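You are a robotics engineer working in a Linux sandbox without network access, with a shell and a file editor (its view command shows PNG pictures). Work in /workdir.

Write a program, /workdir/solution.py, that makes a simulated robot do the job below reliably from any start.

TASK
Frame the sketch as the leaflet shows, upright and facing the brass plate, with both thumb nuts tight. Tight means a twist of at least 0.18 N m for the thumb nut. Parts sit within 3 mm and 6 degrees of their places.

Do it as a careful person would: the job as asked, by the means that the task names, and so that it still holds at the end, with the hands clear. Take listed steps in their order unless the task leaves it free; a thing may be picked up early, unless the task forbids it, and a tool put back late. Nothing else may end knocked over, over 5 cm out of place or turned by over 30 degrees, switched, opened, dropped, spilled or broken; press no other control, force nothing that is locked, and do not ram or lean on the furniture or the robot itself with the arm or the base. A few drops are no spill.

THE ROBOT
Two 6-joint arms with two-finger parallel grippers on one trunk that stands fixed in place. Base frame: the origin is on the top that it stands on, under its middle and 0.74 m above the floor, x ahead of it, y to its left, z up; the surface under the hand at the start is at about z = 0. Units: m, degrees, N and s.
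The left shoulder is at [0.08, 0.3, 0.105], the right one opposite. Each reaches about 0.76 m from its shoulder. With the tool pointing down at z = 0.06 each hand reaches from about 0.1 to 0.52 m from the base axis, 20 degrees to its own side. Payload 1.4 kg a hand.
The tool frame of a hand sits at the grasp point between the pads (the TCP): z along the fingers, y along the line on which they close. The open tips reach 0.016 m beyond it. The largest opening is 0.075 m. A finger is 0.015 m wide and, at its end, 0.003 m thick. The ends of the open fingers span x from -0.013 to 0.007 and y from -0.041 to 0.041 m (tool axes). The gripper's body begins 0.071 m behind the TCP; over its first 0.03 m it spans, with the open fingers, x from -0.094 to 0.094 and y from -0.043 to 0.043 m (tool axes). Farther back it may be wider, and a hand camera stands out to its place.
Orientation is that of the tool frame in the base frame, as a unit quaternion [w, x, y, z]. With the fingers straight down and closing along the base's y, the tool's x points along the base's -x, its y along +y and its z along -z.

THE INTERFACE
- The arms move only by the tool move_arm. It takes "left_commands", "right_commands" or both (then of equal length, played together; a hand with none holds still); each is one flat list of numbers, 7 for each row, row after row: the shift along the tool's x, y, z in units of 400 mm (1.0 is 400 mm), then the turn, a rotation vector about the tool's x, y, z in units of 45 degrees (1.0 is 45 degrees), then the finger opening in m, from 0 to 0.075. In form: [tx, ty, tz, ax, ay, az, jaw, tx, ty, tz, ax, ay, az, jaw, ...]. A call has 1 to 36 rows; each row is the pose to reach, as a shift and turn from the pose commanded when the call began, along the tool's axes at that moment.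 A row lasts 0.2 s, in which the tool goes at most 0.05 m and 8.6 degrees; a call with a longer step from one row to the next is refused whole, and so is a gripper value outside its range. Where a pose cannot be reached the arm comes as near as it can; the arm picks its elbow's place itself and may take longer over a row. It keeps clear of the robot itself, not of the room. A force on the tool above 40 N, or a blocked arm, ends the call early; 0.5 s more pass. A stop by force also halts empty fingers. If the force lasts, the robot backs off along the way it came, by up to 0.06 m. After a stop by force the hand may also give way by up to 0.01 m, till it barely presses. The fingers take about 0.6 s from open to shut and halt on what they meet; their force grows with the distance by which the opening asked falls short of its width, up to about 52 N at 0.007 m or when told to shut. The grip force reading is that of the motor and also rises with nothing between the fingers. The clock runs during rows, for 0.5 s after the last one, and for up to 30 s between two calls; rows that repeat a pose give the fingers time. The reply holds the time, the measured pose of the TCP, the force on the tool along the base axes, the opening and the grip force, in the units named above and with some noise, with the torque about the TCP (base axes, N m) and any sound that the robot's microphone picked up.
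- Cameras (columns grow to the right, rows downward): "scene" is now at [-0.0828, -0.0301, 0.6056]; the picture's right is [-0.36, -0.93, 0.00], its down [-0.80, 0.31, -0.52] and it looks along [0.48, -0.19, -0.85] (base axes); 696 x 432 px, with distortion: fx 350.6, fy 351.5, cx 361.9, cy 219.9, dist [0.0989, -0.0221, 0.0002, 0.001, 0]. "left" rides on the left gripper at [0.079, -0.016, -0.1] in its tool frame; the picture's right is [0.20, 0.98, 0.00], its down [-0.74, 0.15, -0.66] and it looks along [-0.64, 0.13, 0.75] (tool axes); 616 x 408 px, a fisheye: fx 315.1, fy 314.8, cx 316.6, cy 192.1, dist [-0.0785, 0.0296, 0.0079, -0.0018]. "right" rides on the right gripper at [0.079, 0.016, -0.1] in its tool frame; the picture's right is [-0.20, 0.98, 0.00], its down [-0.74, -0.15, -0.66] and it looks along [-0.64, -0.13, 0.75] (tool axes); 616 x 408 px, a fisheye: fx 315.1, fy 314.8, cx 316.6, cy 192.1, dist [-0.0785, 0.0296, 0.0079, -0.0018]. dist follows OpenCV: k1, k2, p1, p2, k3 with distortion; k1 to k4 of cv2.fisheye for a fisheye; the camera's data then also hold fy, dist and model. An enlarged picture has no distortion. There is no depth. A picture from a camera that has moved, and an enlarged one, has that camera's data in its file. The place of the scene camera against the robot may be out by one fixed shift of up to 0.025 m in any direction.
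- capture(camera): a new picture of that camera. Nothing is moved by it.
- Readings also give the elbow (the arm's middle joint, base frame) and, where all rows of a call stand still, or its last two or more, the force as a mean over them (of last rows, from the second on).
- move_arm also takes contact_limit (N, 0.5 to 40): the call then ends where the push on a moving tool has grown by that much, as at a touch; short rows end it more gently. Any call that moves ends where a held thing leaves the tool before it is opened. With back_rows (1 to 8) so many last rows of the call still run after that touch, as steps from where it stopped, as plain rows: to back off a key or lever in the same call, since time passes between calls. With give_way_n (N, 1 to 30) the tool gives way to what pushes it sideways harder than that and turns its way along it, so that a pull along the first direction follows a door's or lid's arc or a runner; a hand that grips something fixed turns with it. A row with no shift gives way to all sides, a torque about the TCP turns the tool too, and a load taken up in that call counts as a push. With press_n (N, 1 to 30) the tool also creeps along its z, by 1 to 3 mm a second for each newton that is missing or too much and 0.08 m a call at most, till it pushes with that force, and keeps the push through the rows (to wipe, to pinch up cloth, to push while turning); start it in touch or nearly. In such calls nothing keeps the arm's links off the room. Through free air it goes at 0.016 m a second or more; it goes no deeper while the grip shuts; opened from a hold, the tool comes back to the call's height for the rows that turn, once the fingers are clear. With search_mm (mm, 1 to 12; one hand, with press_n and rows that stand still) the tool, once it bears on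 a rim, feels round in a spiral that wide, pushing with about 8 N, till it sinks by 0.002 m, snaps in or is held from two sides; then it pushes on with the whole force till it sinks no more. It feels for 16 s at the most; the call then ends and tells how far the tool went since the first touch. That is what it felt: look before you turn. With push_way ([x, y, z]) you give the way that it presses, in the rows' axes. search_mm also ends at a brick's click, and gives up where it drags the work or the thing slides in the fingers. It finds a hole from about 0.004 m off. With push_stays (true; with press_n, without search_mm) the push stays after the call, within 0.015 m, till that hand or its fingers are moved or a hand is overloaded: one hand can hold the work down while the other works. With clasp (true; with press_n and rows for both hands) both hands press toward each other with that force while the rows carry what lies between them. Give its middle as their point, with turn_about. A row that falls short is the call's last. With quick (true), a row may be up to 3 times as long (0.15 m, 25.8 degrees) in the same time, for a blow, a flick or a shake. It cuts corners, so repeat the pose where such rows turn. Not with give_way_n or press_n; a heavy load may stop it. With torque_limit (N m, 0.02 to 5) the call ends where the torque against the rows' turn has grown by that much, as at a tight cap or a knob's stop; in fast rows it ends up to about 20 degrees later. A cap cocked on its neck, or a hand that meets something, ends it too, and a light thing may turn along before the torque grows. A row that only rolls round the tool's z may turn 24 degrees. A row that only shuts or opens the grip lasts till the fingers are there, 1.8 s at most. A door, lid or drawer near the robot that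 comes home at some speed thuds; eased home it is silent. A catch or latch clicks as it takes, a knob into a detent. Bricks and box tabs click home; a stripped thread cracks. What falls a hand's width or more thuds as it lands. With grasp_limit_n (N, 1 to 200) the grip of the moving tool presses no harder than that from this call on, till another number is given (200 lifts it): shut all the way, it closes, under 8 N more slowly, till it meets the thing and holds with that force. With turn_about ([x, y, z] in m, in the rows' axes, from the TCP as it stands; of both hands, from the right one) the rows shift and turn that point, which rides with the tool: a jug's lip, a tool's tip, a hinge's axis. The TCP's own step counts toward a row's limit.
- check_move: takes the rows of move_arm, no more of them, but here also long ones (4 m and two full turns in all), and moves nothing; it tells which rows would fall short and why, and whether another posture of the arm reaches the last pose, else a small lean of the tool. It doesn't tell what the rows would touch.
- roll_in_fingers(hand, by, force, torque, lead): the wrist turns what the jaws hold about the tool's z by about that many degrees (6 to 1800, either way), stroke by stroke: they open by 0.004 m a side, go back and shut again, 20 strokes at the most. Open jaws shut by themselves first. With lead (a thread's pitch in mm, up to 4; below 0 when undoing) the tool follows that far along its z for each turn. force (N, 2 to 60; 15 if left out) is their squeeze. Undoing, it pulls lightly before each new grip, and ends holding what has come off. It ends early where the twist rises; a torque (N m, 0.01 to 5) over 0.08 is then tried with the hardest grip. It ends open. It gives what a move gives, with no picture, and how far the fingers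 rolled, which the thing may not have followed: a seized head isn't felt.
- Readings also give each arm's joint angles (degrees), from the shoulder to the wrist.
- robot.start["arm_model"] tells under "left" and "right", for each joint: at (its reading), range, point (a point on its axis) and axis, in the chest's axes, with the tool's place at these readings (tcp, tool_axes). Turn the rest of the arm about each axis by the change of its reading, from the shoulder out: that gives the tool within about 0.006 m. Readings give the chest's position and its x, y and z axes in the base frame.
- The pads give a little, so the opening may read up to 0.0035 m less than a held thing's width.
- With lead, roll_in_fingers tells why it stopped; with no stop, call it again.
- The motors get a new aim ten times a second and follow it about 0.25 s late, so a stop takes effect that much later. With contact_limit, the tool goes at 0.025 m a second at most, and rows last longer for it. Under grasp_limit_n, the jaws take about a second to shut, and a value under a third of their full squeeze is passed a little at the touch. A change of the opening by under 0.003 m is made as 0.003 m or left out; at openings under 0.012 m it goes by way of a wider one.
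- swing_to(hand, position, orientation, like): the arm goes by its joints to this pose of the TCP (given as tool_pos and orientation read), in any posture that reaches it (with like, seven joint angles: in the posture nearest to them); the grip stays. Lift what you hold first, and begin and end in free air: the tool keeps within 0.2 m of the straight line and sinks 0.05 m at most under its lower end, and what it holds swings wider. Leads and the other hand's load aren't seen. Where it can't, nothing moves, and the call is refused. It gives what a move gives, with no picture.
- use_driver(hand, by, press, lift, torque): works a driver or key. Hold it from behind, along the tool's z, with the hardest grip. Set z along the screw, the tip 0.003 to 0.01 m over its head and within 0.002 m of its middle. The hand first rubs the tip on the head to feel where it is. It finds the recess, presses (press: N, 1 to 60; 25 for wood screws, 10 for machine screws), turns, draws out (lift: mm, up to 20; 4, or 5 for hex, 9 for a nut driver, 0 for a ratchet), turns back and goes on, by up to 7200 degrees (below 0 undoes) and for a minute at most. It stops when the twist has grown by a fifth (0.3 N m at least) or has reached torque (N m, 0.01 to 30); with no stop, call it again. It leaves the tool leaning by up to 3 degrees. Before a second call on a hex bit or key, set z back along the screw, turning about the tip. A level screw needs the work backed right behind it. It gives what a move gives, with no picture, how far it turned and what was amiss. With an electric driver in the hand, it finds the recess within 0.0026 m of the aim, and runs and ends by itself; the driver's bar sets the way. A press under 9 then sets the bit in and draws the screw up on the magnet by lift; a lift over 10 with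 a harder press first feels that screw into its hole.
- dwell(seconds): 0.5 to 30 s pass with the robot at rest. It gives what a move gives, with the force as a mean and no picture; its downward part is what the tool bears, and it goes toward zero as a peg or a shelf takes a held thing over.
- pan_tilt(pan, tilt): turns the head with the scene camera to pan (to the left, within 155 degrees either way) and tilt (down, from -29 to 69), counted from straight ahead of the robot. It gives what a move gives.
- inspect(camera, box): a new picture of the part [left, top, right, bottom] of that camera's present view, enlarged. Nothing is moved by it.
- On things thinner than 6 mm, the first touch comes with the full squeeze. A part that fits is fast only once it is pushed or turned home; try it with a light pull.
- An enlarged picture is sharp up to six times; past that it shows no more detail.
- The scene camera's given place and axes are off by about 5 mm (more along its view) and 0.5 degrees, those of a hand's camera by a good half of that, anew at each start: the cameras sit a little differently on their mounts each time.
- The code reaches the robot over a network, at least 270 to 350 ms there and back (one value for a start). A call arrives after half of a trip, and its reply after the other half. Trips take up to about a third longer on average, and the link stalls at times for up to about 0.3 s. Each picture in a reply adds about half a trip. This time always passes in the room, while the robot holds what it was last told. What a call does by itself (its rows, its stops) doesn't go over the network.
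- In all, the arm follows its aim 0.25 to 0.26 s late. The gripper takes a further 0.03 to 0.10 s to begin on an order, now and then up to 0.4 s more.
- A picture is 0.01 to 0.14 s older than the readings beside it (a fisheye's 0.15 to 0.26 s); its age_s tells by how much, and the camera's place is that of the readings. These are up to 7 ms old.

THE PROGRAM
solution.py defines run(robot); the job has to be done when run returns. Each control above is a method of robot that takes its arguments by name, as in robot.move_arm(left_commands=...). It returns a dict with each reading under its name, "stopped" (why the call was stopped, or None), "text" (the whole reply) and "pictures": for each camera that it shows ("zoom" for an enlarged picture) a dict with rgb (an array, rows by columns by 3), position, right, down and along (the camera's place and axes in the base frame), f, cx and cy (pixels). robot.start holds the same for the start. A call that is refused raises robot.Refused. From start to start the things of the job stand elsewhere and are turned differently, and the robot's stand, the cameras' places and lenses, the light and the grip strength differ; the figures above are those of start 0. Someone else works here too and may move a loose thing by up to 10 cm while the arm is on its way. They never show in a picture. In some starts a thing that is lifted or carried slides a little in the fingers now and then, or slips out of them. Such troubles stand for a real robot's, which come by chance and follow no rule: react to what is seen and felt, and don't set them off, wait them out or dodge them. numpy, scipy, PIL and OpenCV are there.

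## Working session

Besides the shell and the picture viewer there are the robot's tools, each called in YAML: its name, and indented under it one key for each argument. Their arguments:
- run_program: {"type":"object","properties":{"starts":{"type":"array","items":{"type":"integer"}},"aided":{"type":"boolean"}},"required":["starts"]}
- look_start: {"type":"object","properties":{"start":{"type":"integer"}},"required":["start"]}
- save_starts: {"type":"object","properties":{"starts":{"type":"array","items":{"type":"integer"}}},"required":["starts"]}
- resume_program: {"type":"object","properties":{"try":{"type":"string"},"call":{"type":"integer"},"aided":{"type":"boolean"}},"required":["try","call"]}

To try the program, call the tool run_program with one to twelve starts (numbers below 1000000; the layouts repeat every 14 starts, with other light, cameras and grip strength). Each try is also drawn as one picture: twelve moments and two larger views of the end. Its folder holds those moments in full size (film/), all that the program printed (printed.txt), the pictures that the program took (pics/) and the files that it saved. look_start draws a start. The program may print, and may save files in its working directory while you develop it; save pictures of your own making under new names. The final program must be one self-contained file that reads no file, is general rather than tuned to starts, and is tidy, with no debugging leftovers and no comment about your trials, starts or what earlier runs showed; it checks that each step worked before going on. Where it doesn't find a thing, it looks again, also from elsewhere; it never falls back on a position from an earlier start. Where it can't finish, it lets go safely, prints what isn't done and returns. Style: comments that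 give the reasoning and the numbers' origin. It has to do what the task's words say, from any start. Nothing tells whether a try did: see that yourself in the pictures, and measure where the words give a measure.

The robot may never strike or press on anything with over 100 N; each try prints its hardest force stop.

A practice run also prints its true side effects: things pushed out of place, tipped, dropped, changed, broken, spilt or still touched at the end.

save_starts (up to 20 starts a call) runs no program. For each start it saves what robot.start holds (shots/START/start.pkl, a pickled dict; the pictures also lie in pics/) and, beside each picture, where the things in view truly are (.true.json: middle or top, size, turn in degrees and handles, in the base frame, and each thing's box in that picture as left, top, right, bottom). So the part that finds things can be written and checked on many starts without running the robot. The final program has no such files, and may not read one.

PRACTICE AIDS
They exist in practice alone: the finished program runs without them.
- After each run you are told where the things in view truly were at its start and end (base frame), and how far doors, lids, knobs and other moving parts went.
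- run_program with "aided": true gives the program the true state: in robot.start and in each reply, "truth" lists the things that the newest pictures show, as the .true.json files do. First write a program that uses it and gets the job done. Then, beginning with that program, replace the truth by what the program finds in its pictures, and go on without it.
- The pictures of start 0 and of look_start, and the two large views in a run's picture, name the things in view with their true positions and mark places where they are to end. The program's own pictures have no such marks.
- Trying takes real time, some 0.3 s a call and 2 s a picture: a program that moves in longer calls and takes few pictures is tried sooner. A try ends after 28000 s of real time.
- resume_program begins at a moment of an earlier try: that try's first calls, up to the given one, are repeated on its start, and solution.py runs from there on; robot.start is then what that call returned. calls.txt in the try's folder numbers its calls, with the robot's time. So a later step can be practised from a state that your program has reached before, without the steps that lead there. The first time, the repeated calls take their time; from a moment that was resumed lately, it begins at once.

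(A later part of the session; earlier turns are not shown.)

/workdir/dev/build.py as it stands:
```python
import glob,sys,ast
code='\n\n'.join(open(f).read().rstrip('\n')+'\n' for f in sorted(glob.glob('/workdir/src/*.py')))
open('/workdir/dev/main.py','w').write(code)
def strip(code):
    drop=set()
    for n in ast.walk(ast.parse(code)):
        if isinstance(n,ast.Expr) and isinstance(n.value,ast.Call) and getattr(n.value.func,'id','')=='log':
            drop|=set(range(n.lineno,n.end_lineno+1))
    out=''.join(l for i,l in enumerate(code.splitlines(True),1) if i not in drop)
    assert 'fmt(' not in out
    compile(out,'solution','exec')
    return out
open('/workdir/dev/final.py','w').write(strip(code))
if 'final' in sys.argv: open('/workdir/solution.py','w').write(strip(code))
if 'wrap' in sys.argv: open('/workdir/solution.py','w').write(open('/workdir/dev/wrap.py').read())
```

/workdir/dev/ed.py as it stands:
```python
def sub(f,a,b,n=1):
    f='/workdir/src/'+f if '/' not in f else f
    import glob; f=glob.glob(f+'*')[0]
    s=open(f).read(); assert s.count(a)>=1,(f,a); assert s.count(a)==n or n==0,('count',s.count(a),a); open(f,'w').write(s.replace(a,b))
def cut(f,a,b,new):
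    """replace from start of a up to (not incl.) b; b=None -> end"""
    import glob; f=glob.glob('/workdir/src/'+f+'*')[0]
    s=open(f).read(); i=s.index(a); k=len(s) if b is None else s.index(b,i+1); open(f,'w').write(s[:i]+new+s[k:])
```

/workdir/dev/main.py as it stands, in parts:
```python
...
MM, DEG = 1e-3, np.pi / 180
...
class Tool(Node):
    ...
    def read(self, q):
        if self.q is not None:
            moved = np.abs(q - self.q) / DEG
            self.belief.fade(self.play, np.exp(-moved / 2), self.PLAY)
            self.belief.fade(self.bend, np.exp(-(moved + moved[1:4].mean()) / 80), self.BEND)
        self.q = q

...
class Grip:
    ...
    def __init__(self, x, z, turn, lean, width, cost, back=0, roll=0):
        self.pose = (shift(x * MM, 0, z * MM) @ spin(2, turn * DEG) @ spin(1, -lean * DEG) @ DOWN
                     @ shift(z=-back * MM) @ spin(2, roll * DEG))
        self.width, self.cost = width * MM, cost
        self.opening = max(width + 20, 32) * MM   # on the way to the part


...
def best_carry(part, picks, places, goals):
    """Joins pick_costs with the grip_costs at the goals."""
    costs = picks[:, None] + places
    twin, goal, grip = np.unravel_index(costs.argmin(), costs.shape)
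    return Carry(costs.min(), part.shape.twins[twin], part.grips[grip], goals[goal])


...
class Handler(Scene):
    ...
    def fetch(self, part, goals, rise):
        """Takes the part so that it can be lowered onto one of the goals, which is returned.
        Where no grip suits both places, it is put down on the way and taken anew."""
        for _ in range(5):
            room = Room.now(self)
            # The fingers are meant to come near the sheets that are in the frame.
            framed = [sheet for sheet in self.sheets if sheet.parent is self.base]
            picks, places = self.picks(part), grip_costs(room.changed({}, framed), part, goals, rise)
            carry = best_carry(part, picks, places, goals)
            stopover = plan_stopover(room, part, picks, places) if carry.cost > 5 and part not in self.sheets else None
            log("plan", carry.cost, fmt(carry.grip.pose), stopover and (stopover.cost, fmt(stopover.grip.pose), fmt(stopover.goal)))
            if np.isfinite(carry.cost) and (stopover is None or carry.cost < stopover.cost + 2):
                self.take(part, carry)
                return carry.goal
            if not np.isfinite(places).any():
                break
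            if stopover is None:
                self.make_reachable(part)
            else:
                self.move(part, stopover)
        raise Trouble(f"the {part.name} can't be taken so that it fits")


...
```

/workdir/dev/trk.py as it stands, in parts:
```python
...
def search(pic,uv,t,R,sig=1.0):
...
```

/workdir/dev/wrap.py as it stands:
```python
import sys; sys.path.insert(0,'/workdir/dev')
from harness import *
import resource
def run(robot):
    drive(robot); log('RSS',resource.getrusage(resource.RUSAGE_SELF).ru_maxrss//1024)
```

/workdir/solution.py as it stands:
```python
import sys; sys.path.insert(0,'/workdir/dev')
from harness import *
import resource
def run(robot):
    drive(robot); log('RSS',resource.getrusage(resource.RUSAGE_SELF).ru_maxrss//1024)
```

```bash
cd /workdir && python - <<'E'
import glob,re
import numpy as np
from scipy.spatial.transform import Rotation as R
for f in sorted(glob.glob('runs/0[5-7]*/log.txt')):
    L=open(f).read().split('\n'); step=None; plan=None; n=0; seen=0
    for l in L:
        if 'STEP' in l: step=l.split('STEP')[1].strip()
        if step and ('nut' in step):
            if '] plan ' in l:
                v=re.findall(r'\[([-0-9. e]+)\]',l.split('] plan ')[1])
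                r=np.array(v[1].split(),float); M=R.from_rotvec(np.radians(r)).as_matrix(); lean=np.degrees(np.arctan2(-M[0,2],-M[2,2])); lean=np.degrees(np.arccos(-M[2,2]))*np.sign(M[2,0]); plan=(round(lean),l.split('] plan ')[1][:4]); n=0; seen=0
            if '] before' in l: n+=1
            if 'see right top rail True' in l: seen=max(seen,int(re.search(r' n(\d+)',l).group(1)))
            if ('nut on' in l or "go in" in l) and plan and abs(plan[0])>31: print(f[5:17],plan,'dips',n,'rail pts',seen,'OK' if 'nut on' in l else 'FAIL')
E
```

```text
053_start125 (-47, '13.2') dips 1 rail pts 222 OK
053_start131 (43, '18.3') dips 1 rail pts 120 OK
058_start151 (43, '11.1') dips 2 rail pts 120 OK
058_start159 (-47, '14.1') dips 6 rail pts 135 OK
068_start190 (-47, '12.1') dips 1 rail pts 176 OK
072_start215 (43, '17.6') dips 1 rail pts 132 OK
072_start218 (-65, '12.7') dips 6 rail pts 26 FAIL
072_start218 (43, '11.7') dips 1 rail pts 119 OK
```

```bash
cd /workdir && python - <<'E'
import sys; sys.path.insert(0,'dev')
from ed import *
sub('70','self.width, self.cost = width * MM, cost','self.width, self.lean, self.cost = width * MM, lean, cost')
sub('80','''            carry = best_carry(part, picks, places, goals)
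            stopover =''','''            places += [10 * (abs(grip.lean) > 60) for grip in part.grips]   # the hand's camera would look past the goal
            carry = best_carry(part, picks, places, goals)
            stopover =''')
E
python dev/build.py wrap; python dev/lint.py; cat src/40_pictures*; cat src/00_head*
```

```text
# ---------------------------------------------------------------- pictures

def project(lens, P):
    """Pixels of points given in the camera's axes."""
    z = np.maximum(P[..., 2], 1e-3)
    x, y, k = P[..., 0] / z, P[..., 1] / z, lens.get("dist")
    if lens.get("model") == "fisheye":
        r = norm(P[..., :2]) + 1e-12
        angle = np.arctan2(r, P[..., 2])
        a = np.minimum(angle, 1.5) ** 2
        scale = angle * (1 + a * (k[0] + a * (k[1] + a * (k[2] + a * k[3])))) / r
        x, y = P[..., 0] * scale, P[..., 1] * scale
    elif k is not None:
        a = np.minimum(x * x + y * y, 3.0)
        scale = 1 + a * (k[0] + a * (k[1] + a * k[4]))
        x, y = (x * scale + 2 * k[2] * x * y + k[3] * (a + 2 * x * x),
                y * scale + 2 * k[3] * x * y + k[2] * (a + 2 * y * y))
    # Whole pictures count cx and cy from the first pixel's corner, enlarged ones from its middle.
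    uv = np.stack([lens["cx"] + lens["f"] * x, lens["cy"] + lens.get("fy", lens["f"]) * y], -1)
    return uv if k is None else uv - 0.5


def given_pose(data):
    u, _, vt = np.linalg.svd(np.array([data["right"], data["down"], data["along"]]).T)
    return pose(u @ vt, data["position"])


class Lens:
    """A camera's optics and frame size."""

    def __init__(self, data):
        self.data, self.size = data, np.array(data["rgb"].shape[1::-1])

    def pixels(self, M, points):
        return project(self.data, apply(M, points))

    def shows(self, M, points, border=5):
        P = apply(M, points)
        uv = project(self.data, P)
        # The fisheye's corners are black from about 62 degrees off its axis.
        return (uv > border).all(-1) & (uv < self.size - 1 - border).all(-1) & (P[..., 2] > 0.5 * norm(P))

    def lookup(self, image, uv):
        u, v = np.moveaxis(np.clip(np.rint(uv), 0, self.size - 1).astype(int), -1, 0)
        return image[..., v, u]

    def slopes(self, M, points):
        """How the pixels move with a small move of the part: (n, 2, 6)."""
        moved = self.pixels(np.array([M @ step(d) for d in 1e-5 * np.eye(6)]), points)
        return np.moveaxis(moved - self.pixels(M, points), 0, -1) / 1e-5


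class Picture(Lens):
    """Colours are logarithms, so that neither the light's strength nor its cast matters."""

    def __init__(self, data, camera):
        super().__init__(data)
        self.camera = camera
        self.plain = cv2.GaussianBlur(data["rgb"].astype(np.float32), (0, 0), 0.6)
        self.log = np.log(self.plain + 8)
        red, green, blue = cv2.split(self.log)
        # Hue counts double, since shadows hardly change it.
        self.channels = cv2.merge([(red + green + blue) / 3, 2 * (red - green), 1.2 * (green - blue)])
        smooth = cv2.GaussianBlur(self.channels, (0, 0), 1.0)
        self.gradient = [cv2.Sobel(smooth, -1, *order) / 8 for order in ((1, 0), (0, 1))]
        self.grain = max(float(np.median(norm(self.gradient[0][::4, ::4]))), 0.002)

    def colours(self):
        """For each material, how much each pixel looks like it (0 to 1), judged against the bare table."""
        red, green, blue = cv2.split(cv2.GaussianBlur(self.log, (0, 0), 0.6) - self.camera.table_colour)
        redness, yellowness = red - green, green - blue

        def ramp(value, start, end):
            return np.clip((value - start) / (end - start), 0, 1)

        golden = ramp(yellowness - 1.3 * np.maximum(redness, 0.1), 0.1, 0.3)
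        return {"brass": golden * ramp(redness, 0.02, 0.08),
                "wood": ramp(redness, 0.07, 0.14) * (1 - golden),
                "slate": ramp(yellowness, -0.01, -0.05) * ramp(green, -0.1, -0.25) * ramp(abs(redness), 0.12, 0.07)}

    def edge_distances(self):
        """For eight directions of the normal, each pixel's distance to such an edge."""
        gx, gy = self.gradient
        xx, yy, xy = (np.einsum("ijk,ijk->ij", a, b) for a, b in ((gx, gx), (gy, gy), (gx, gy)))
        strength = np.sqrt(np.hypot(xx - yy, 2 * xy))
        direction = np.arctan2(2 * xy, xx - yy) / 2 / np.pi * 8
        edge = (strength > 3.5 * self.grain) & (strength > 0.7 * cv2.dilate(strength, np.ones((3, 3))))
        off = [~(edge & (abs((direction - k + 4) % 8 - 4) < 0.9)) for k in range(8)]
        return np.array([cv2.distanceTransform(mask.astype(np.uint8), cv2.DIST_L2, 3) for mask in off])

    def nearest_edges(self, uv, normals, reach):
        """Offset along each normal to the likeliest edge within reach, and a weight for its strength."""
        offsets, rows = np.arange(-reach - 5, reach + 5.01, 0.5), np.arange(len(uv))

        def slopes(image):
            profile = 0
            for along in (-3, -1.5, 0, 1.5, 3):
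                start = uv + along * normals[:, ::-1] * (1, -1)
                line = (start[:, None] + offsets[:, None] * normals[:, None]).astype(np.float32)
                profile = profile + cv2.remap(image, line, None, cv2.INTER_LINEAR, borderMode=cv2.BORDER_REPLICATE)
            return norm(gaussian_filter1d(profile / 5, 1.6, axis=1, order=1)) * 2

        slope = slopes(self.channels) / self.grain
        peak = (slope >= np.roll(slope, 1, 1)) & (slope > np.roll(slope, -1, 1)) & (abs(offsets) <= reach)
        best = (peak * np.minimum(slope, 8 + slope / 8) * np.exp(-(offsets / reach) ** 2)).argmax(1)
        weight = np.clip((slope[rows, best] - 1.5) / 2.5, 0, 1) * peak[rows, best]
        # The logarithm draws a blurred edge toward its dark side; its true place shows in the plain values.
        slope, best = slopes(self.plain), np.clip(best, 5, len(offsets) - 6)
        for _ in range(3):
            best = best + np.argmax([slope[rows, best + k] for k in (-1, 0, 1)], 0) - 1
        before, here, after = (slope[rows, best + k] for k in (-1, 0, 1))
        between_samples = (before - after) / np.minimum(before - 2 * here + after, -1e-6) / 4
        return offsets[best] + np.clip(between_samples, -0.25, 0.25), weight


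class Overview(Lens):
    """What is kept of a whole picture to search it later: its colours, the arm's posture,
    and which pixels the robot's balls (in the camera's axes) leave free."""

    def __init__(self, picture, q, balls):
        super().__init__(picture.data)
        self.camera, self.colours, self.q = picture.camera, picture.colours, q
        self.free = np.ones(self.size[::-1], np.float32)
        for ball in balls[balls[:, 2] > 0.2 * norm(balls[:, :3])]:
            uv = project(self.data, ball[:3])
            rim = project(self.data, ball[:3] + 1.1 * ball[3] * np.vstack([np.eye(3), -np.eye(3)]))
            cv2.circle(self.free, uv.astype(int).tolist(), int(min(np.percentile(norm(rim - uv), 70) + 3, 200)), 0, -1)


def behind_boxes(points, eye, boxes):
    """Whether the line from each point to the eye passes through a box; a box doesn't hide its own edges."""
    rays = eye - points
    rays[abs(rays) < 1e-9] = 1e-9
    hidden = np.zeros(len(points), bool)
    for lo, hi in boxes:
        a, b = (lo + 0.2 * MM - points) / rays, (hi - 0.2 * MM - points) / rays
        enter, leave = np.minimum(a, b).max(1), np.maximum(a, b).min(1)
        hidden |= (leave > np.maximum(enter, 0)) & (enter < 1)
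    return hidden


def behind_balls(points, eye, balls):
    rays, centres = points - eye, balls[:, :3] - eye
    length = norm(rays)[:, None]
    along = np.clip(rays @ centres.T / length, 0, length)
    return ((centres ** 2).sum(1) - 2 * along * (rays @ centres.T / length) + along ** 2 < balls[:, 3] ** 2).any(1)


# ---------------------------------------------------------------- matching a shape to a picture

class Match:
    """Lays a part's edges on a picture. M is the part's pose in the camera's axes;
    hidden(points in the camera's axes) tells what other things cover."""

    def __init__(self, picture, shape, M, hidden):
        self.picture, self.shape, self.M = picture, shape, M
        eye = inv(M)[:3, 3]
        samples = shape.edges_from(eye)
        samples = samples[picture.shows(M, samples[:, :3])]
        per_mm = norm(self.runs(samples))
        spacing = np.clip(per_mm.sum() / 400, 2.5, 8)
        samples = samples[np.diff(np.cumsum(per_mm) // spacing, prepend=0) > 0]
        covered = behind_boxes(samples[:, :3], eye, shape.boxes) | hidden(apply(M, samples[:, :3]))
        self.samples = samples[~covered]
        self.points = self.samples[:, :3]
        self.lengths = np.maximum(norm(self.runs(self.samples)), spacing)
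        # Edges that fall nearly on one line in the picture share one vote.
        uv, normals = picture.pixels(M, self.points), self.normals()
        apart = uv[:, None] - uv
        across = abs(np.einsum("ijk,ik->ij", apart, normals))
        along = np.maximum(1 - norm(apart) / 10, 0) * (across < 2.5) * (abs(normals @ normals.T) > 0.9)
        self.votes = (along * (self.samples[:, 12, None] == self.samples[:, 12])).sum(1) / np.maximum(along.sum(1), 1e-9)

    @staticmethod
    def all_in_view(shape, M):
        points = shape.edges_from(inv(M)[:3, 3])[:, :3]
        return points[~behind_boxes(points, inv(M)[:3, 3], shape.boxes)]

    def runs(self, samples):
        ends = [self.picture.pixels(self.M, samples[:, :3] + k * MM * samples[:, 3:6]) for k in (-0.5, 0.5)]
        return ends[1] - ends[0]

    def normals(self):
        runs = self.runs(self.samples)
        return runs[:, ::-1] * (-1, 1) / (norm(runs)[:, None] + 1e-9)

    def guesses(self, doubt, hidden, count=4):
        """A few likely poses: random tries within the doubt, narrowed round by round about the best."""
        picture, rng = self.picture, np.random.default_rng(0)
        chosen = np.unique(np.linspace(0, len(self.points) - 1, 160).astype(int))
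        inner = self.inner_points(hidden)
        points = np.vstack([self.points[chosen], inner])
        direction = np.rint(heading(self.normals()[chosen]) / np.pi * 8).astype(int) % 8
        root = np.linalg.cholesky(doubt + 1e-12 * np.eye(6))
        slopes = picture.slopes(self.M, points) @ root
        variances, modes = np.linalg.eigh(np.einsum("nij,nik->jk", slopes, slopes) / len(points))
        sizes = np.sqrt(np.maximum(variances, 1e-6))       # pixels moved by one standard deviation
        if sizes.max() < 1:
            return [self.M]
        start, slopes = picture.pixels(self.M, points), (slopes @ modes).reshape(-1, 6)
        tries, tolerance, n = rng.normal(size=(2500, 6)) * 1.4, max(sizes.max() / 3, 1.2), len(chosen)
        while True:
            uv = start + (tries @ slopes.T).reshape(len(tries), -1, 2)
            inside = ((uv > 0) & (uv < picture.size)).all(-1)
            u, v = np.moveaxis(np.clip(np.rint(uv[:, :n]), 0, picture.size - 1).astype(int), -1, 0)
            near = 1 / (1 + (picture.edge_distances[direction, v, u] / tolerance) ** 2)
            merit = np.average(np.where(inside[:, :n], near, 0.35), 1, self.votes[chosen]) - 0.003 * (tries ** 2).sum(1)
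            if len(inner):
                coloured = picture.lookup(picture.colours[self.shape.colour], uv[:, n:])
                merit += 0.7 * np.where(inside[:, n:], coloured, 0.6).mean(1)
            last, best = tolerance < 1.5, []
            order = tries[np.argsort(-merit)[:600]]
            while len(order) and len(best) < (count if last else 25):
                best.append(order[0])
                order = order[norm((order - order[0]) * sizes) > (2.5 if last else 0.8 * tolerance)]
            if last:
                return [self.M @ step(root @ modes @ z) for z in best]
            tolerance /= 1.8
            jitter = rng.normal(size=(50, len(best), 6)) * np.minimum(1.2 * tolerance / sizes, 0.6)
            jitter[0] = 0
            tries = (np.array(best) + jitter).reshape(-1, 6)

    def inner_points(self, hidden):
        """Points within the part that should show its colour."""
        if self.shape.colour is None:
            return np.zeros((0, 3))
        lo, hi = self.shape.boxes[0]
        points = lo + (hi - lo) * np.random.default_rng(0).uniform(0.05, 0.95, (60, 3))
        return points[self.picture.shows(self.M, points) & ~hidden(apply(self.M, points))]

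    def colour_share(self, hidden):
        uv = self.picture.pixels(self.M, self.inner_points(hidden))
        return self.picture.lookup(self.picture.colours[self.shape.colour], uv).mean() if len(uv) > 5 else 1.0

    def marks_seen(self):
        if len(self.shape.brass_marks) == 0:
            return 0.0
        uv = self.picture.pixels(self.M, self.shape.brass_marks)
        return self.picture.lookup(self.picture.colours["brass"], uv).mean()

    def convinces(self, hidden):
        """Long edges still fit a part that has moved along them, so the edges across each axis have to fit too."""
        across = self.votes[:, None] * (1 - self.samples[:, 3:6] ** 2)
        pinned = (across.sum(0) < 12) | (self.fits @ across > 0.2 * across.sum(0))
        return pinned.all() and self.quality + 0.5 * min(self.colour_share(hidden), 0.4) > 0.65 and self.surprise < 45

    def refine(self, expected, doubt):
        """Gauss-Newton on the distances to the nearest edges, with the expected pose as a prior."""
        firmness = np.linalg.inv(doubt + 1e-12 * np.eye(6))
        edge = np.unique(self.samples[:, 12], return_inverse=True)[1]
        # Bevels and contact shadows put a whole edge off by about 0.15 mm, however many samples it has.
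        bias = 0.25 + 0.15 * MM * self.picture.data["f"] / norm(apply(self.M, self.points))
        for reach in (5, 4, 3, 2.5):
            uv, self.normal = self.picture.pixels(self.M, self.points), self.normals()
            offset, strength = self.picture.nearest_edges(uv, self.normal, reach)
            self.target = uv + offset[:, None] * self.normal
            for _ in range(2):
                fits = self.votes ** 2 * strength / (1 + (self.distances(self.M) / (bias + reach / 8)) ** 2) ** 2
                self.weight = np.sqrt(fits / (0.5 + np.bincount(edge, fits)[edge] * bias ** 2 / 2))
                residuals, slopes = self.misfit(self.M)
                pull = firmness @ unstep(inv(expected) @ self.M)
                self.M = self.M @ step(-np.linalg.solve(slopes.T @ slopes + firmness, slopes.T @ residuals + pull))
        moved = unstep(inv(expected) @ self.M)
        self.surprise = moved @ firmness @ moved
        self.fits = strength * np.exp(-0.5 * (self.distances(self.M) / (bias + 0.5)) ** 2)
        self.quality = np.average(self.fits, weights=self.votes)
        return self

    def explained(self, by_chance):
        """Pixels of edge found, less the share that a wrong pose would find too."""
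        return ((self.fits - by_chance) * self.votes * self.lengths).sum()

    def distances(self, M):
        return ((self.picture.pixels(M, self.points) - self.target) * self.normal).sum(1)

    def misfit(self, M):
        slopes = np.einsum("ni,nij->nj", self.normal, self.picture.slopes(M, self.points))
        return self.weight * self.distances(M), self.weight[:, None] * slopes


def best_match(picture, shape, M, doubt, hidden):
    """The best fit near the expected pose M, or None if too little of the part is in view."""
    first = Match(picture, shape, M, hidden)
    if len(first.points) < 12:
        return None
    matches = [Match(picture, shape, guess, hidden) for guess in first.guesses(doubt, hidden)]
    matches = [match.refine(M, doubt) for match in matches if len(match.points) >= 12]
    return max(matches, key=lambda match: match.quality - 0.004 * match.surprise, default=None)
"""Frames the sketch as the leaflet shows: both sides onto the base's rods with their grooves inward, the sketch,
the mount and the pane into the grooves from back to front, then the top rail and the two thumb nuts.

The parts are found by their colours and measured by laying their edges on enlarged pictures. The right arm does
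the work, and the left one only brings it what lies beyond its reach. Each part is measured in the fingers and
again in its seat; after a setback the hand backs off, looks anew and repeats the step.
"""

import contextlib
import functools
import itertools
from dataclasses import dataclass

import cv2
import numpy as np
from scipy.ndimage import gaussian_filter1d
from scipy.optimize import linprog
from scipy.spatial.distance import cdist
from scipy.spatial.transform import Rotation
```

run_program:
  starts: [218,221,222,223,224,225,226,227,228,229,230]
  aided: true

```text
start 218: the program ran to its end; ended at 1652 s after 732 calls; force stops 0; side effects: none; picture: runs/073_start218/film.png
truly, at the start (base frame, m): frame base middle [0.174, -0.122, 0.073], turned -144.0 degrees; frame side middle [0.363, -0.299, 0.051], turned 34.0 degrees; frame side middle [0.424, -0.243, 0.051], turned 13.0 degrees; ball and cone sketch middle [0.411, -0.089, 0.053], turned -87.0 degrees; window mount middle [0.371, -0.091, 0.053], turned -87.0 degrees; acrylic pane middle [0.331, -0.094, 0.053], turned -87.0 degrees; top rail middle [0.264, 0.147, 0.007], turned -9.0 degrees; thumb nut middle [0.235, -0.301, 0.009], turned -58.0 degrees; thumb nut middle [0.292, -0.272, 0.009], turned 122.0 degrees; manikin chest middle [0.351, 0.41, 0.05], turned -90.0 degrees; manikin forearm middle [0.281, 0.377, 0.052], turned -90.0 degrees; manikin forearm middle [0.281, 0.447, 0.052], turned -90.0 degrees; framing leaflet middle [0.575, -0.176, 0.133], turned -87.0 degrees; peg board middle [0.283, 0.45, 0.021], turned -90.0 degrees; sheet rack middle [0.369, -0.092, 0.012], turned -87.0 degrees; manikin upper arm middle [0.213, 0.413, 0.033], turned -90.0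 degrees
truly, at the end (base frame, m): frame base middle [0.17, -0.044, 0.073], turned -137.0 degrees; frame side middle [0.113, -0.095, 0.067], turned -137.0 degrees; frame side middle [0.226, 0.007, 0.067], turned 42.0 degrees; ball and cone sketch middle [0.177, -0.052, 0.068], turned -138.0 degrees; window mount middle [0.17, -0.044, 0.068], turned -138.0 degrees; acrylic pane middle [0.163, -0.036, 0.068], turned -138.0 degrees; top rail middle [0.169, -0.044, 0.125], turned 42.0 degrees; thumb nut middle [0.111, -0.097, 0.141], turned -4.0 degrees; thumb nut middle [0.228, 0.009, 0.141], turned 128.0 degrees; manikin chest middle [0.351, 0.41, 0.05], turned -90.0 degrees; manikin forearm middle [0.281, 0.377, 0.052], turned -90.0 degrees; manikin forearm middle [0.281, 0.447, 0.052], turned -90.0 degrees; peg board middle [0.283, 0.45, 0.021], turned -90.0 degrees; manikin upper arm middle [0.213, 0.413, 0.033], turned -90.0 degrees; manikin thigh middle [0.351, 0.525, 0.05], turned -90.0 degrees; manikin shin middle [0.288, 0.525, 0.05], turned -90.0 degrees

start 221: the program ran to its end; ended at 1652 s after 829 calls; force stops 0; side effects: none; picture: runs/073_start221/film.png
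truly, at the start (base frame, m): frame base middle [0.38, -0.451, 0.073], turned -102.0 degrees; frame side middle [0.249, -0.407, 0.051], turned 87.0 degrees; frame side middle [0.171, -0.445, 0.051], turned 64.0 degrees; ball and cone sketch middle [0.415, -0.197, 0.053], turned -107.0 degrees; window mount middle [0.382, -0.186, 0.053], turned -107.0 degrees; acrylic pane middle [0.344, -0.175, 0.053], turned -107.0 degrees; top rail middle [0.131, -0.124, 0.007], turned 21.0 degrees; thumb nut middle [0.216, -0.243, 0.009], turned 114.0 degrees; thumb nut middle [0.27, -0.493, 0.009], turned 30.0 degrees; manikin thigh middle [0.351, 0.325, 0.05], turned -90.0 degrees; manikin chest middle [0.351, 0.21, 0.05], turned -90.0 degrees; manikin shin middle [0.288, 0.325, 0.05], turned -90.0 degrees; manikin forearm middle [0.281, 0.247, 0.052], turned -90.0 degrees; peg board middle [0.283, 0.25, 0.021], turned -90.0 degrees; manikin forearm middle [0.281, 0.177, 0.052], turned -90.0 degrees; manikin upper arm middle [0.213, 0.213, 0.033], turned -90.0 degrees
truly, at the end (base frame, m): frame base middle [0.264, -0.107, 0.073], turned -113.0 degrees; frame side middle [0.294, -0.037, 0.067], turned 68.0 degrees; frame side middle [0.235, -0.177, 0.067], turned -114.0 degrees; ball and cone sketch middle [0.275, -0.112, 0.068], turned -113.0 degrees; window mount middle [0.265, -0.106, 0.068], turned -113.0 degrees; acrylic pane middle [0.254, -0.102, 0.068], turned -112.0 degrees; top rail middle [0.264, -0.108, 0.125], turned 67.0 degrees; thumb nut middle [0.234, -0.18, 0.141], turned -171.0 degrees; thumb nut middle [0.295, -0.034, 0.141], turned 104.0 degrees; manikin thigh middle [0.351, 0.325, 0.05], turned -90.0 degrees; manikin chest middle [0.351, 0.21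, 0.05], turned -90.0 degrees; manikin shin middle [0.288, 0.325, 0.05], turned -90.0 degrees; manikin forearm middle [0.281, 0.247, 0.052], turned -90.0 degrees; peg board middle [0.283, 0.25, 0.021], turned -90.0 degrees; manikin forearm middle [0.281, 0.177, 0.052], turned -90.0 degrees; manikin upper arm middle [0.213, 0.213, 0.033], turned -90.0 degrees

start 222: the program ran to its end; ended at 1630 s after 718 calls; force stops 0; side effects: none; picture: runs/073_start222/film.png
truly, at the start (base frame, m): frame base middle [0.201, -0.204, 0.073], turned -89.0 degrees; frame side middle [0.221, -0.051, 0.051], turned 113.0 degrees; frame side middle [0.108, -0.141, 0.051], turned -176.0 degrees; ball and cone sketch middle [0.377, -0.148, 0.053], turned -93.0 degrees; window mount middle [0.337, -0.147, 0.053], turned -93.0 degrees; acrylic pane middle [0.297, -0.145, 0.053], turned -93.0 degrees; top rail middle [0.168, 0.085, 0.007], turned 21.0 degrees; thumb nut middle [0.356, -0.273, 0.009], turned -49.0 degrees; thumb nut middle [0.26, -0.418, 0.009], turned 142.0 degrees; manikin chest middle [0.301, 0.26, 0.05], turned -90.0 degrees; manikin thigh middle [0.301, 0.375, 0.05], turned -90.0 degrees; manikin forearm middle [0.231, 0.297, 0.052], turned -90.0 degrees; manikin shin middle [0.238, 0.375, 0.05], turned -90.0 degrees; manikin forearm middle [0.231, 0.227, 0.052], turned -90.0 degrees; sheet rack middle [0.335, -0.147, 0.012], turned -93.0 degrees; peg board middle [0.233, 0.3, 0.021], turned -90.0 degrees
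truly, at the end (base frame, m): frame base middle [0.205, -0.083, 0.073], turned -90.0 degrees; frame side middle [0.205, -0.007, 0.067], turned 90.0 degrees; frame side middle [0.204, -0.159, 0.067], turned -91.0 degrees; ball and cone sketch middle [0.215, -0.083, 0.068], turned -90.0 degrees; window mount middle [0.205, -0.082, 0.068], turned -90.0 degrees; acrylic pane middle [0.194, -0.082, 0.068], turned -90.0 degrees; top rail middle [0.204, -0.083, 0.125], turned 90.0 degrees; thumb nut middle [0.204, -0.162, 0.141], turned 17.0 degrees; thumb nut middle [0.205, -0.004, 0.141], turned -123.0 degrees; manikin chest middle [0.301, 0.26, 0.05], turned -90.0 degrees; manikin thigh middle [0.301, 0.375, 0.05], turned -90.0 degrees; manikin forearm middle [0.231, 0.297, 0.052], turned -90.0 degrees; manikin shin middle [0.238, 0.375, 0.05], turned -90.0 degrees; manikin forearm middle [0.231, 0.227, 0.052], turned -90.0 degrees; peg board middle [0.233, 0.3, 0.021], turned -90.0 degrees; manikin leaflet middle [0.519, 0.49, 0.133], turned -90.0 degrees

start 223: the program ran to its end; ended at 1555 s after 684 calls; force stops 0; side effects: none; picture: runs/073_start223/film.png
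truly, at the start (base frame, m): frame base middle [0.19, -0.1, 0.073], turned -99.0 degrees; frame side middle [0.329, -0.316, 0.051], turned -21.0 degrees; frame side middle [0.389, -0.367, 0.051], turned -34.0 degrees; ball and cone sketch middle [0.384, -0.115, 0.053], turned -73.0 degrees; window mount middle [0.346, -0.126, 0.053], turned -73.0 degrees; acrylic pane middle [0.308, -0.138, 0.053], turned -73.0 degrees; top rail middle [0.247, 0.132, 0.007], turned 163.0 degrees; thumb nut middle [0.1, -0.073, 0.009], turned 51.0 degrees; thumb nut middle [0.281, -0.276, 0.009], turned 174.0 degrees; manikin chest middle [0.301, 0.36, 0.05], turned -90.0 degrees; framing leaflet middle [0.552, -0.213, 0.133], turned -88.0 degrees; manikin forearm middle [0.231, 0.327, 0.052], turned -90.0 degrees; manikin forearm middle [0.231, 0.397, 0.052], turned -90.0 degrees; sheet rack middle [0.344, -0.127, 0.012], turned -73.0 degrees; manikin thigh middle [0.301, 0.475, 0.05], turned -90.0 degrees; peg board middle [0.233, 0.4, 0.021], turned -90.0 degrees
truly, at the end (base frame, m): frame base middle [0.201, -0.041, 0.073], turned -98.0 degrees; frame side middle [0.212, 0.034, 0.067], turned 82.0 degrees; frame side middle [0.19, -0.116, 0.067], turned -99.0 degrees; ball and cone sketch middle [0.212, -0.043, 0.068], turned -98.0 degrees; window mount middle [0.2, -0.041, 0.068], turned -98.0 degrees; acrylic pane middle [0.19, -0.039, 0.068], turned -98.0 degrees; top rail middle [0.201, -0.04, 0.125], turned -98.0 degrees; thumb nut middle [0.212, 0.037, 0.141], turned 30.0 degrees; thumb nut middle [0.19, -0.119, 0.141], turned -118.0 degrees; manikin chest middle [0.301, 0.36, 0.05], turned -90.0 degrees; manikin forearm middle [0.231, 0.327, 0.052], turned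 -90.0 degrees; manikin forearm middle [0.231, 0.397, 0.052], turned -90.0 degrees; manikin thigh middle [0.301, 0.475, 0.05], turned -90.0 degrees; peg board middle [0.233, 0.4, 0.021], turned -90.0 degrees; manikin shin middle [0.238, 0.475, 0.05], turned -90.0 degrees; sheet rack middle [0.344, -0.127, 0.012], turned -73.0 degrees

start 224: the program ran to its end; ended at 1704 s after 803 calls; force stops 0; side effects: none; picture: runs/073_start224/film.png
truly, at the start (base frame, m): frame base middle [0.248, -0.14, 0.073], turned -89.0 degrees; frame side middle [0.163, -0.452, 0.051], turned -73.0 degrees; frame side middle [0.151, -0.144, 0.018], turned 126.0 degrees; ball and cone sketch middle [0.419, -0.072, 0.053], turned -84.0 degrees; window mount middle [0.379, -0.076, 0.053], turned -84.0 degrees; acrylic pane middle [0.34, -0.08, 0.053], turned -84.0 degrees; top rail middle [0.186, 0.103, 0.007], turned -9.0 degrees; thumb nut middle [0.113, -0.113, 0.009], turned -145.0 degrees; thumb nut middle [0.361, -0.305, 0.009], turned 15.0 degrees; manikin chest middle [0.351, 0.31, 0.05], turned -90.0 degrees; manikin forearm middle [0.281, 0.277, 0.052], turned -90.0 degrees; manikin forearm middle [0.281, 0.347, 0.052], turned -90.0 degrees; manikin thigh middle [0.351, 0.425, 0.05], turned -90.0 degrees; peg board middle [0.283, 0.35, 0.021], turned -90.0 degrees; manikin shin middle [0.288, 0.425, 0.05], turned -90.0 degrees; manikin upper arm middle [0.213, 0.313, 0.033], turned -90.0 degrees
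truly, at the end (base frame, m): frame base middle [0.204, -0.083, 0.073], turned -103.0 degrees; frame side middle [0.221, -0.008, 0.067], turned 77.0 degrees; frame side middle [0.187, -0.157, 0.067], turned -103.0 degrees; ball and cone sketch middle [0.215, -0.085, 0.068], turned -103.0 degrees; window mount middle [0.204, -0.083, 0.068], turned -103.0 degrees; acrylic pane middle [0.193, -0.08, 0.068], turned -103.0 degrees; top rail middle [0.203, -0.082, 0.125], turned 77.0 degrees; thumb nut middle [0.186, -0.16, 0.141], turned 124.0 degrees; thumb nut middle [0.221, -0.006, 0.141], turned 45.0 degrees; manikin chest middle [0.351, 0.31, 0.05], turned -90.0 degrees; manikin forearm middle [0.281, 0.277, 0.052], turned -90.0 degrees; manikin forearm middle [0.281, 0.347, 0.052], turned -90.0 degrees; manikin thigh middle [0.351, 0.425, 0.05], turned -90.0 degrees; peg board middle [0.283, 0.35, 0.021], turned -90.0 degrees; manikin shin middle [0.288, 0.425, 0.05], turned -90.0 degrees; manikin upper arm middle [0.213, 0.313, 0.033], turned -90.0 degrees

start 225: the program ran to its end; ended at 1938 s after 844 calls; force stops 0; side effects: none; picture: runs/073_start225/film.png
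truly, at the start (base frame, m): frame base middle [0.252, -0.126, 0.073], turned -91.0 degrees; frame side middle [0.225, -0.462, 0.051], turned -70.0 degrees; frame side middle [0.159, -0.19, 0.051], turned 119.0 degrees; ball and cone sketch middle [0.41, -0.13, 0.053], turned -90.0 degrees; window mount middle [0.37, -0.13, 0.053], turned -90.0 degrees; acrylic pane middle [0.33, -0.13, 0.053], turned -90.0 degrees; top rail middle [0.246, 0.094, 0.007], turned 103.0 degrees; thumb nut middle [0.428, -0.281, 0.009], turned -163.0 degrees; thumb nut middle [0.285, -0.401, 0.009], turned -113.0 degrees; manikin chest middle [0.351, 0.31, 0.05], turned -90.0 degrees; manikin forearm middle [0.281, 0.277, 0.052], turned -90.0 degrees; manikin forearm middle [0.281, 0.347, 0.052], turned -90.0 degrees; sheet rack middle [0.368, -0.13, 0.012], turned -90.0 degrees; manikin thigh middle [0.351, 0.425, 0.05], turned -90.0 degrees; peg board middle [0.283, 0.35, 0.021], turned -90.0 degrees; manikin shin middle [0.288, 0.425, 0.05], turned -90.0 degrees
truly, at the end (base frame, m): frame base middle [0.248, -0.124, 0.073], turned -94.0 degrees; frame side middle [0.253, -0.048, 0.067], turned 87.0 degrees; frame side middle [0.243, -0.2, 0.067], turned -95.0 degrees; ball and cone sketch middle [0.259, -0.125, 0.068], turned -94.0 degrees; window mount middle [0.248, -0.124, 0.068], turned -94.0 degrees; acrylic pane middle [0.237, -0.123, 0.068], turned -94.0 degrees; top rail middle [0.248, -0.124, 0.125], turned 86.0 degrees; thumb nut middle [0.253, -0.045, 0.141], turned -109.0 degrees; thumb nut middle [0.243, -0.203, 0.141], turned -103.0 degrees; manikin chest middle [0.351, 0.31, 0.05], turned -90.0 degrees; manikin forearm middle [0.281, 0.277, 0.052], turned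 -90.0 degrees; manikin forearm middle [0.281, 0.347, 0.052], turned -90.0 degrees; manikin thigh middle [0.351, 0.425, 0.05], turned -90.0 degrees; peg board middle [0.283, 0.35, 0.021], turned -90.0 degrees; manikin shin middle [0.288, 0.425, 0.05], turned -90.0 degrees; manikin upper arm middle [0.213, 0.313, 0.033], turned -90.0 degrees

start 226: the program ran to its end; ended at 1768 s after 880 calls; force stops 0; side effects: none; picture: runs/073_start226/film.png
truly, at the start (base frame, m): frame base middle [0.167, -0.143, 0.073], turned 97.0 degrees; frame side middle [0.201, -0.331, 0.051], turned 18.0 degrees; frame side middle [0.37, -0.305, 0.051], turned -101.0 degrees; ball and cone sketch middle [0.412, -0.08, 0.053], turned -99.0 degrees; window mount middle [0.372, -0.074, 0.053], turned -99.0 degrees; acrylic pane middle [0.333, -0.068, 0.053], turned -99.0 degrees; top rail middle [0.291, 0.148, 0.007], turned -23.0 degrees; thumb nut middle [0.332, -0.226, 0.009], turned 137.0 degrees; thumb nut middle [0.19, 0.019, 0.009], turned 31.0 degrees; manikin chest middle [0.351, 0.41, 0.05], turned -90.0 degrees; manikin forearm middle [0.281, 0.377, 0.052], turned -90.0 degrees; manikin forearm middle [0.281, 0.447, 0.052], turned -90.0 degrees; peg board middle [0.283, 0.45, 0.021], turned -90.0 degrees; manikin upper arm middle [0.213, 0.413, 0.033], turned -90.0 degrees; manikin thigh middle [0.351, 0.525, 0.05], turned -90.0 degrees; sheet rack middle [0.37, -0.074, 0.012], turned -99.0 degrees
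truly, at the end (base frame, m): frame base middle [0.165, -0.064, 0.073], turned -139.0 degrees; frame side middle [0.107, -0.114, 0.067], turned -138.0 degrees; frame side middle [0.222, -0.014, 0.067], turned 40.0 degrees; ball and cone sketch middle [0.171, -0.073, 0.068], turned -139.0 degrees; window mount middle [0.164, -0.065, 0.068], turned -139.0 degrees; acrylic pane middle [0.157, -0.055, 0.068], turned -139.0 degrees; top rail middle [0.164, -0.064, 0.125], turned 41.0 degrees; thumb nut middle [0.224, -0.012, 0.141], turned 130.0 degrees; thumb nut middle [0.105, -0.117, 0.141], turned -14.0 degrees; manikin shin middle [0.288, 0.525, 0.05], turned -90.0 degrees; manikin forearm middle [0.281, 0.447, 0.052], turned -90.0 degrees; manikin upper arm middle [0.213, 0.413, 0.033], turned -90.0 degrees; manikin forearm middle [0.281, 0.377, 0.052], turned -90.0 degrees; manikin thigh middle [0.351, 0.525, 0.05], turned -90.0 degrees; peg board middle [0.283, 0.45, 0.021], turned -90.0 degrees; manikin chest middle [0.351, 0.41, 0.05], turned -90.0 degrees

start 227: the program ran to its end; ended at 1892 s after 776 calls; force stops 0; side effects: none; picture: runs/073_start227/film.png
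truly, at the start (base frame, m): frame base middle [0.219, -0.157, 0.073], turned -75.0 degrees; frame side middle [0.429, -0.372, 0.051], turned 50.0 degrees; frame side middle [0.234, -0.317, 0.051], turned 170.0 degrees; ball and cone sketch middle [0.427, -0.152, 0.053], turned -67.0 degrees; window mount middle [0.39, -0.168, 0.053], turned -67.0 degrees; acrylic pane middle [0.354, -0.183, 0.053], turned -67.0 degrees; top rail middle [0.264, 0.085, 0.007], turned -29.0 degrees; thumb nut middle [0.289, -0.428, 0.009], turned -125.0 degrees; thumb nut middle [0.333, -0.363, 0.009], turned -154.0 degrees; manikin chest middle [0.351, 0.31, 0.05], turned -90.0 degrees; manikin forearm middle [0.281, 0.277, 0.052], turned -90.0 degrees; manikin forearm middle [0.281, 0.347, 0.052], turned -90.0 degrees; manikin thigh middle [0.351, 0.425, 0.05], turned -90.0 degrees; peg board middle [0.283, 0.35, 0.021], turned -90.0 degrees; manikin shin middle [0.288, 0.425, 0.05], turned -90.0 degrees; sheet rack middle [0.388, -0.169, 0.012], turned -67.0 degrees
truly, at the end (base frame, m): frame base middle [0.152, -0.02, 0.073], turned -120.0 degrees; frame side middle [0.19, 0.045, 0.067], turned 59.0 degrees; frame side middle [0.113, -0.085, 0.067], turned -120.0 degrees; ball and cone sketch middle [0.161, -0.026, 0.068], turned -121.0 degrees; window mount middle [0.151, -0.021, 0.068], turned -121.0 degrees; acrylic pane middle [0.142, -0.014, 0.068], turned -121.0 degrees; top rail middle [0.151, -0.02, 0.125], turned 60.0 degrees; thumb nut middle [0.192, 0.048, 0.141], turned -81.0 degrees; thumb nut middle [0.112, -0.088, 0.141], turned 150.0 degrees; manikin chest middle [0.351, 0.31, 0.05], turned -90.0 degrees; manikin forearm middle [0.281, 0.277, 0.052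], turned -90.0 degrees; manikin forearm middle [0.281, 0.347, 0.052], turned -90.0 degrees; manikin thigh middle [0.351, 0.425, 0.05], turned -90.0 degrees; peg board middle [0.283, 0.35, 0.021], turned -90.0 degrees; manikin shin middle [0.288, 0.425, 0.05], turned -90.0 degrees; manikin upper arm middle [0.213, 0.313, 0.033], turned -90.0 degrees

start 228: the program ran to its end; ended at 1811 s after 875 calls; force stops 0; side effects: none; picture: runs/073_start228/film.png
truly, at the start (base frame, m): frame base middle [0.195, -0.215, 0.073], turned -91.0 degrees; frame side middle [0.004, -0.403, 0.051], turned -155.0 degrees; frame side middle [0.42, -0.218, 0.051], turned -141.0 degrees; ball and cone sketch middle [0.368, -0.342, 0.053], turned -89.0 degrees; window mount middle [0.328, -0.343, 0.053], turned -89.0 degrees; acrylic pane middle [0.288, -0.343, 0.053], turned -89.0 degrees; top rail middle [0.319, -0.024, 0.007], turned -65.0 degrees; thumb nut middle [0.282, -0.489, 0.009], turned 106.0 degrees; manikin thigh middle [0.351, 0.325, 0.05], turned -90.0 degrees; manikin chest middle [0.351, 0.21, 0.05], turned -90.0 degrees; manikin shin middle [0.288, 0.325, 0.05], turned -90.0 degrees; sheet rack middle [0.325, -0.343, 0.012], turned -89.0 degrees; manikin forearm middle [0.281, 0.247, 0.052], turned -90.0 degrees; peg board middle [0.283, 0.25, 0.021], turned -90.0 degrees; manikin forearm middle [0.281, 0.177, 0.052], turned -90.0 degrees; framing leaflet middle [0.589, -0.28, 0.133], turned -90.0 degrees
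truly, at the end (base frame, m): frame base middle [0.147, -0.022, 0.073], turned -120.0 degrees; frame side middle [0.109, -0.088, 0.067], turned -120.0 degrees; frame side middle [0.186, 0.044, 0.067], turned 60.0 degrees; ball and cone sketch middle [0.157, -0.027, 0.068], turned -120.0 degrees; window mount middle [0.148, -0.022, 0.068], turned -120.0 degrees; acrylic pane middle [0.138, -0.016, 0.068], turned -120.0 degrees; top rail middle [0.147, -0.021, 0.125], turned -120.0 degrees; thumb nut middle [0.187, 0.046, 0.141], turned 160.0 degrees; thumb nut middle [0.108, -0.091, 0.141], turned -54.0 degrees; manikin thigh middle [0.351, 0.325, 0.05], turned -90.0 degrees; manikin chest middle [0.351, 0.21, 0.05], turned -90.0 degrees; manikin shin middle [0.288, 0.325, 0.05], turned -90.0 degrees; manikin forearm middle [0.281, 0.247, 0.052], turned -90.0 degrees; peg board middle [0.283, 0.25, 0.021], turned -90.0 degrees; manikin forearm middle [0.281, 0.177, 0.052], turned -90.0 degrees; manikin upper arm middle [0.213, 0.213, 0.033], turned -90.0 degrees

start 229: the program ran to its end; ended at 1839 s after 821 calls; force stops 0; side effects: none; picture: runs/073_start229/film.png
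truly, at the start (base frame, m): frame base middle [0.241, -0.283, 0.073], turned 177.0 degrees; frame side middle [0.33, -0.489, 0.051], turned 134.0 degrees; frame side middle [0.216, -0.111, 0.051], turned 35.0 degrees; ball and cone sketch middle [0.383, -0.116, 0.053], turned -81.0 degrees; window mount middle [0.343, -0.122, 0.053], turned -81.0 degrees; acrylic pane middle [0.304, -0.129, 0.053], turned -81.0 degrees; top rail middle [0.26, 0.055, 0.007], turned 3.0 degrees; thumb nut middle [0.421, -0.37, 0.009], turned 178.0 degrees; manikin chest middle [0.351, 0.31, 0.05], turned -90.0 degrees; manikin forearm middle [0.281, 0.277, 0.052], turned -90.0 degrees; manikin forearm middle [0.281, 0.347, 0.052], turned -90.0 degrees; manikin thigh middle [0.351, 0.425, 0.05], turned -90.0 degrees; peg board middle [0.283, 0.35, 0.021], turned -90.0 degrees; manikin shin middle [0.288, 0.425, 0.05], turned -90.0 degrees; manikin upper arm middle [0.213, 0.313, 0.033], turned -90.0 degrees; sheet rack middle [0.341, -0.122, 0.012], turned -81.0 degrees
truly, at the end (base frame, m): frame base middle [0.173, -0.056, 0.073], turned -140.0 degrees; frame side middle [0.231, -0.007, 0.067], turned 40.0 degrees; frame side middle [0.115, -0.104, 0.067], turned -140.0 degrees; ball and cone sketch middle [0.18, -0.064, 0.068], turned -140.0 degrees; window mount middle [0.173, -0.056, 0.068], turned -140.0 degrees; acrylic pane middle [0.166, -0.046, 0.068], turned -140.0 degrees; top rail middle [0.173, -0.055, 0.125], turned 40.0 degrees; thumb nut middle [0.113, -0.107, 0.141], turned -146.0 degrees; thumb nut middle [0.234, -0.005, 0.141], turned -176.0 degrees; manikin chest middle [0.351, 0.31, 0.05], turned -90.0 degrees; manikin forearm middle [0.281, 0.277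, 0.052], turned -90.0 degrees; manikin forearm middle [0.281, 0.347, 0.052], turned -90.0 degrees; manikin thigh middle [0.351, 0.425, 0.05], turned -90.0 degrees; peg board middle [0.283, 0.35, 0.021], turned -90.0 degrees; manikin shin middle [0.288, 0.425, 0.05], turned -90.0 degrees; manikin upper arm middle [0.213, 0.313, 0.033], turned -90.0 degrees

start 230: the program ran to its end; ended at 1866 s after 875 calls; force stops 0; side effects: none; picture: runs/073_start230/film.png
truly, at the start (base frame, m): frame base middle [0.202, -0.179, 0.073], turned -87.0 degrees; frame side middle [0.219, -0.386, 0.051], turned 120.0 degrees; frame side middle [0.282, -0.356, 0.051], turned -87.0 degrees; ball and cone sketch middle [0.37, -0.124, 0.053], turned -93.0 degrees; window mount middle [0.33, -0.122, 0.053], turned -93.0 degrees; acrylic pane middle [0.29, -0.12, 0.053], turned -93.0 degrees; top rail middle [0.231, 0.046, 0.007], turned -162.0 degrees; thumb nut middle [0.363, -0.361, 0.009], turned 43.0 degrees; thumb nut middle [0.096, -0.126, 0.009], turned -74.0 degrees; manikin chest middle [0.301, 0.26, 0.05], turned -90.0 degrees; manikin thigh middle [0.301, 0.375, 0.05], turned -90.0 degrees; framing leaflet middle [0.551, -0.222, 0.133], turned -97.0 degrees; manikin forearm middle [0.231, 0.297, 0.052], turned -90.0 degrees; manikin shin middle [0.238, 0.375, 0.05], turned -90.0 degrees; manikin forearm middle [0.231, 0.227, 0.052], turned -90.0 degrees; peg board middle [0.233, 0.3, 0.021], turned -90.0 degrees
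truly, at the end (base frame, m): frame base middle [0.191, -0.043, 0.073], turned -97.0 degrees; frame side middle [0.181, -0.118, 0.067], turned -98.0 degrees; frame side middle [0.2, 0.032, 0.067], turned 84.0 degrees; ball and cone sketch middle [0.202, -0.045, 0.068], turned -97.0 degrees; window mount middle [0.191, -0.043, 0.068], turned -97.0 degrees; acrylic pane middle [0.181, -0.041, 0.068], turned -97.0 degrees; top rail middle [0.191, -0.043, 0.125], turned -97.0 degrees; thumb nut middle [0.201, 0.036, 0.141], turned 94.0 degrees; thumb nut middle [0.181, -0.121, 0.141], turned -139.0 degrees; manikin chest middle [0.301, 0.26, 0.05], turned -90.0 degrees; manikin thigh middle [0.301, 0.375, 0.05], turned -90.0 degrees; manikin forearm middle [0.231, 0.297, 0.052], turned -90.0 degrees; manikin shin middle [0.238, 0.375, 0.05], turned -90.0 degrees; manikin forearm middle [0.231, 0.227, 0.052], turned -90.0 degrees; peg board middle [0.233, 0.3, 0.021], turned -90.0 degrees; manikin leaflet middle [0.519, 0.49, 0.133], turned -90.0 degrees
```

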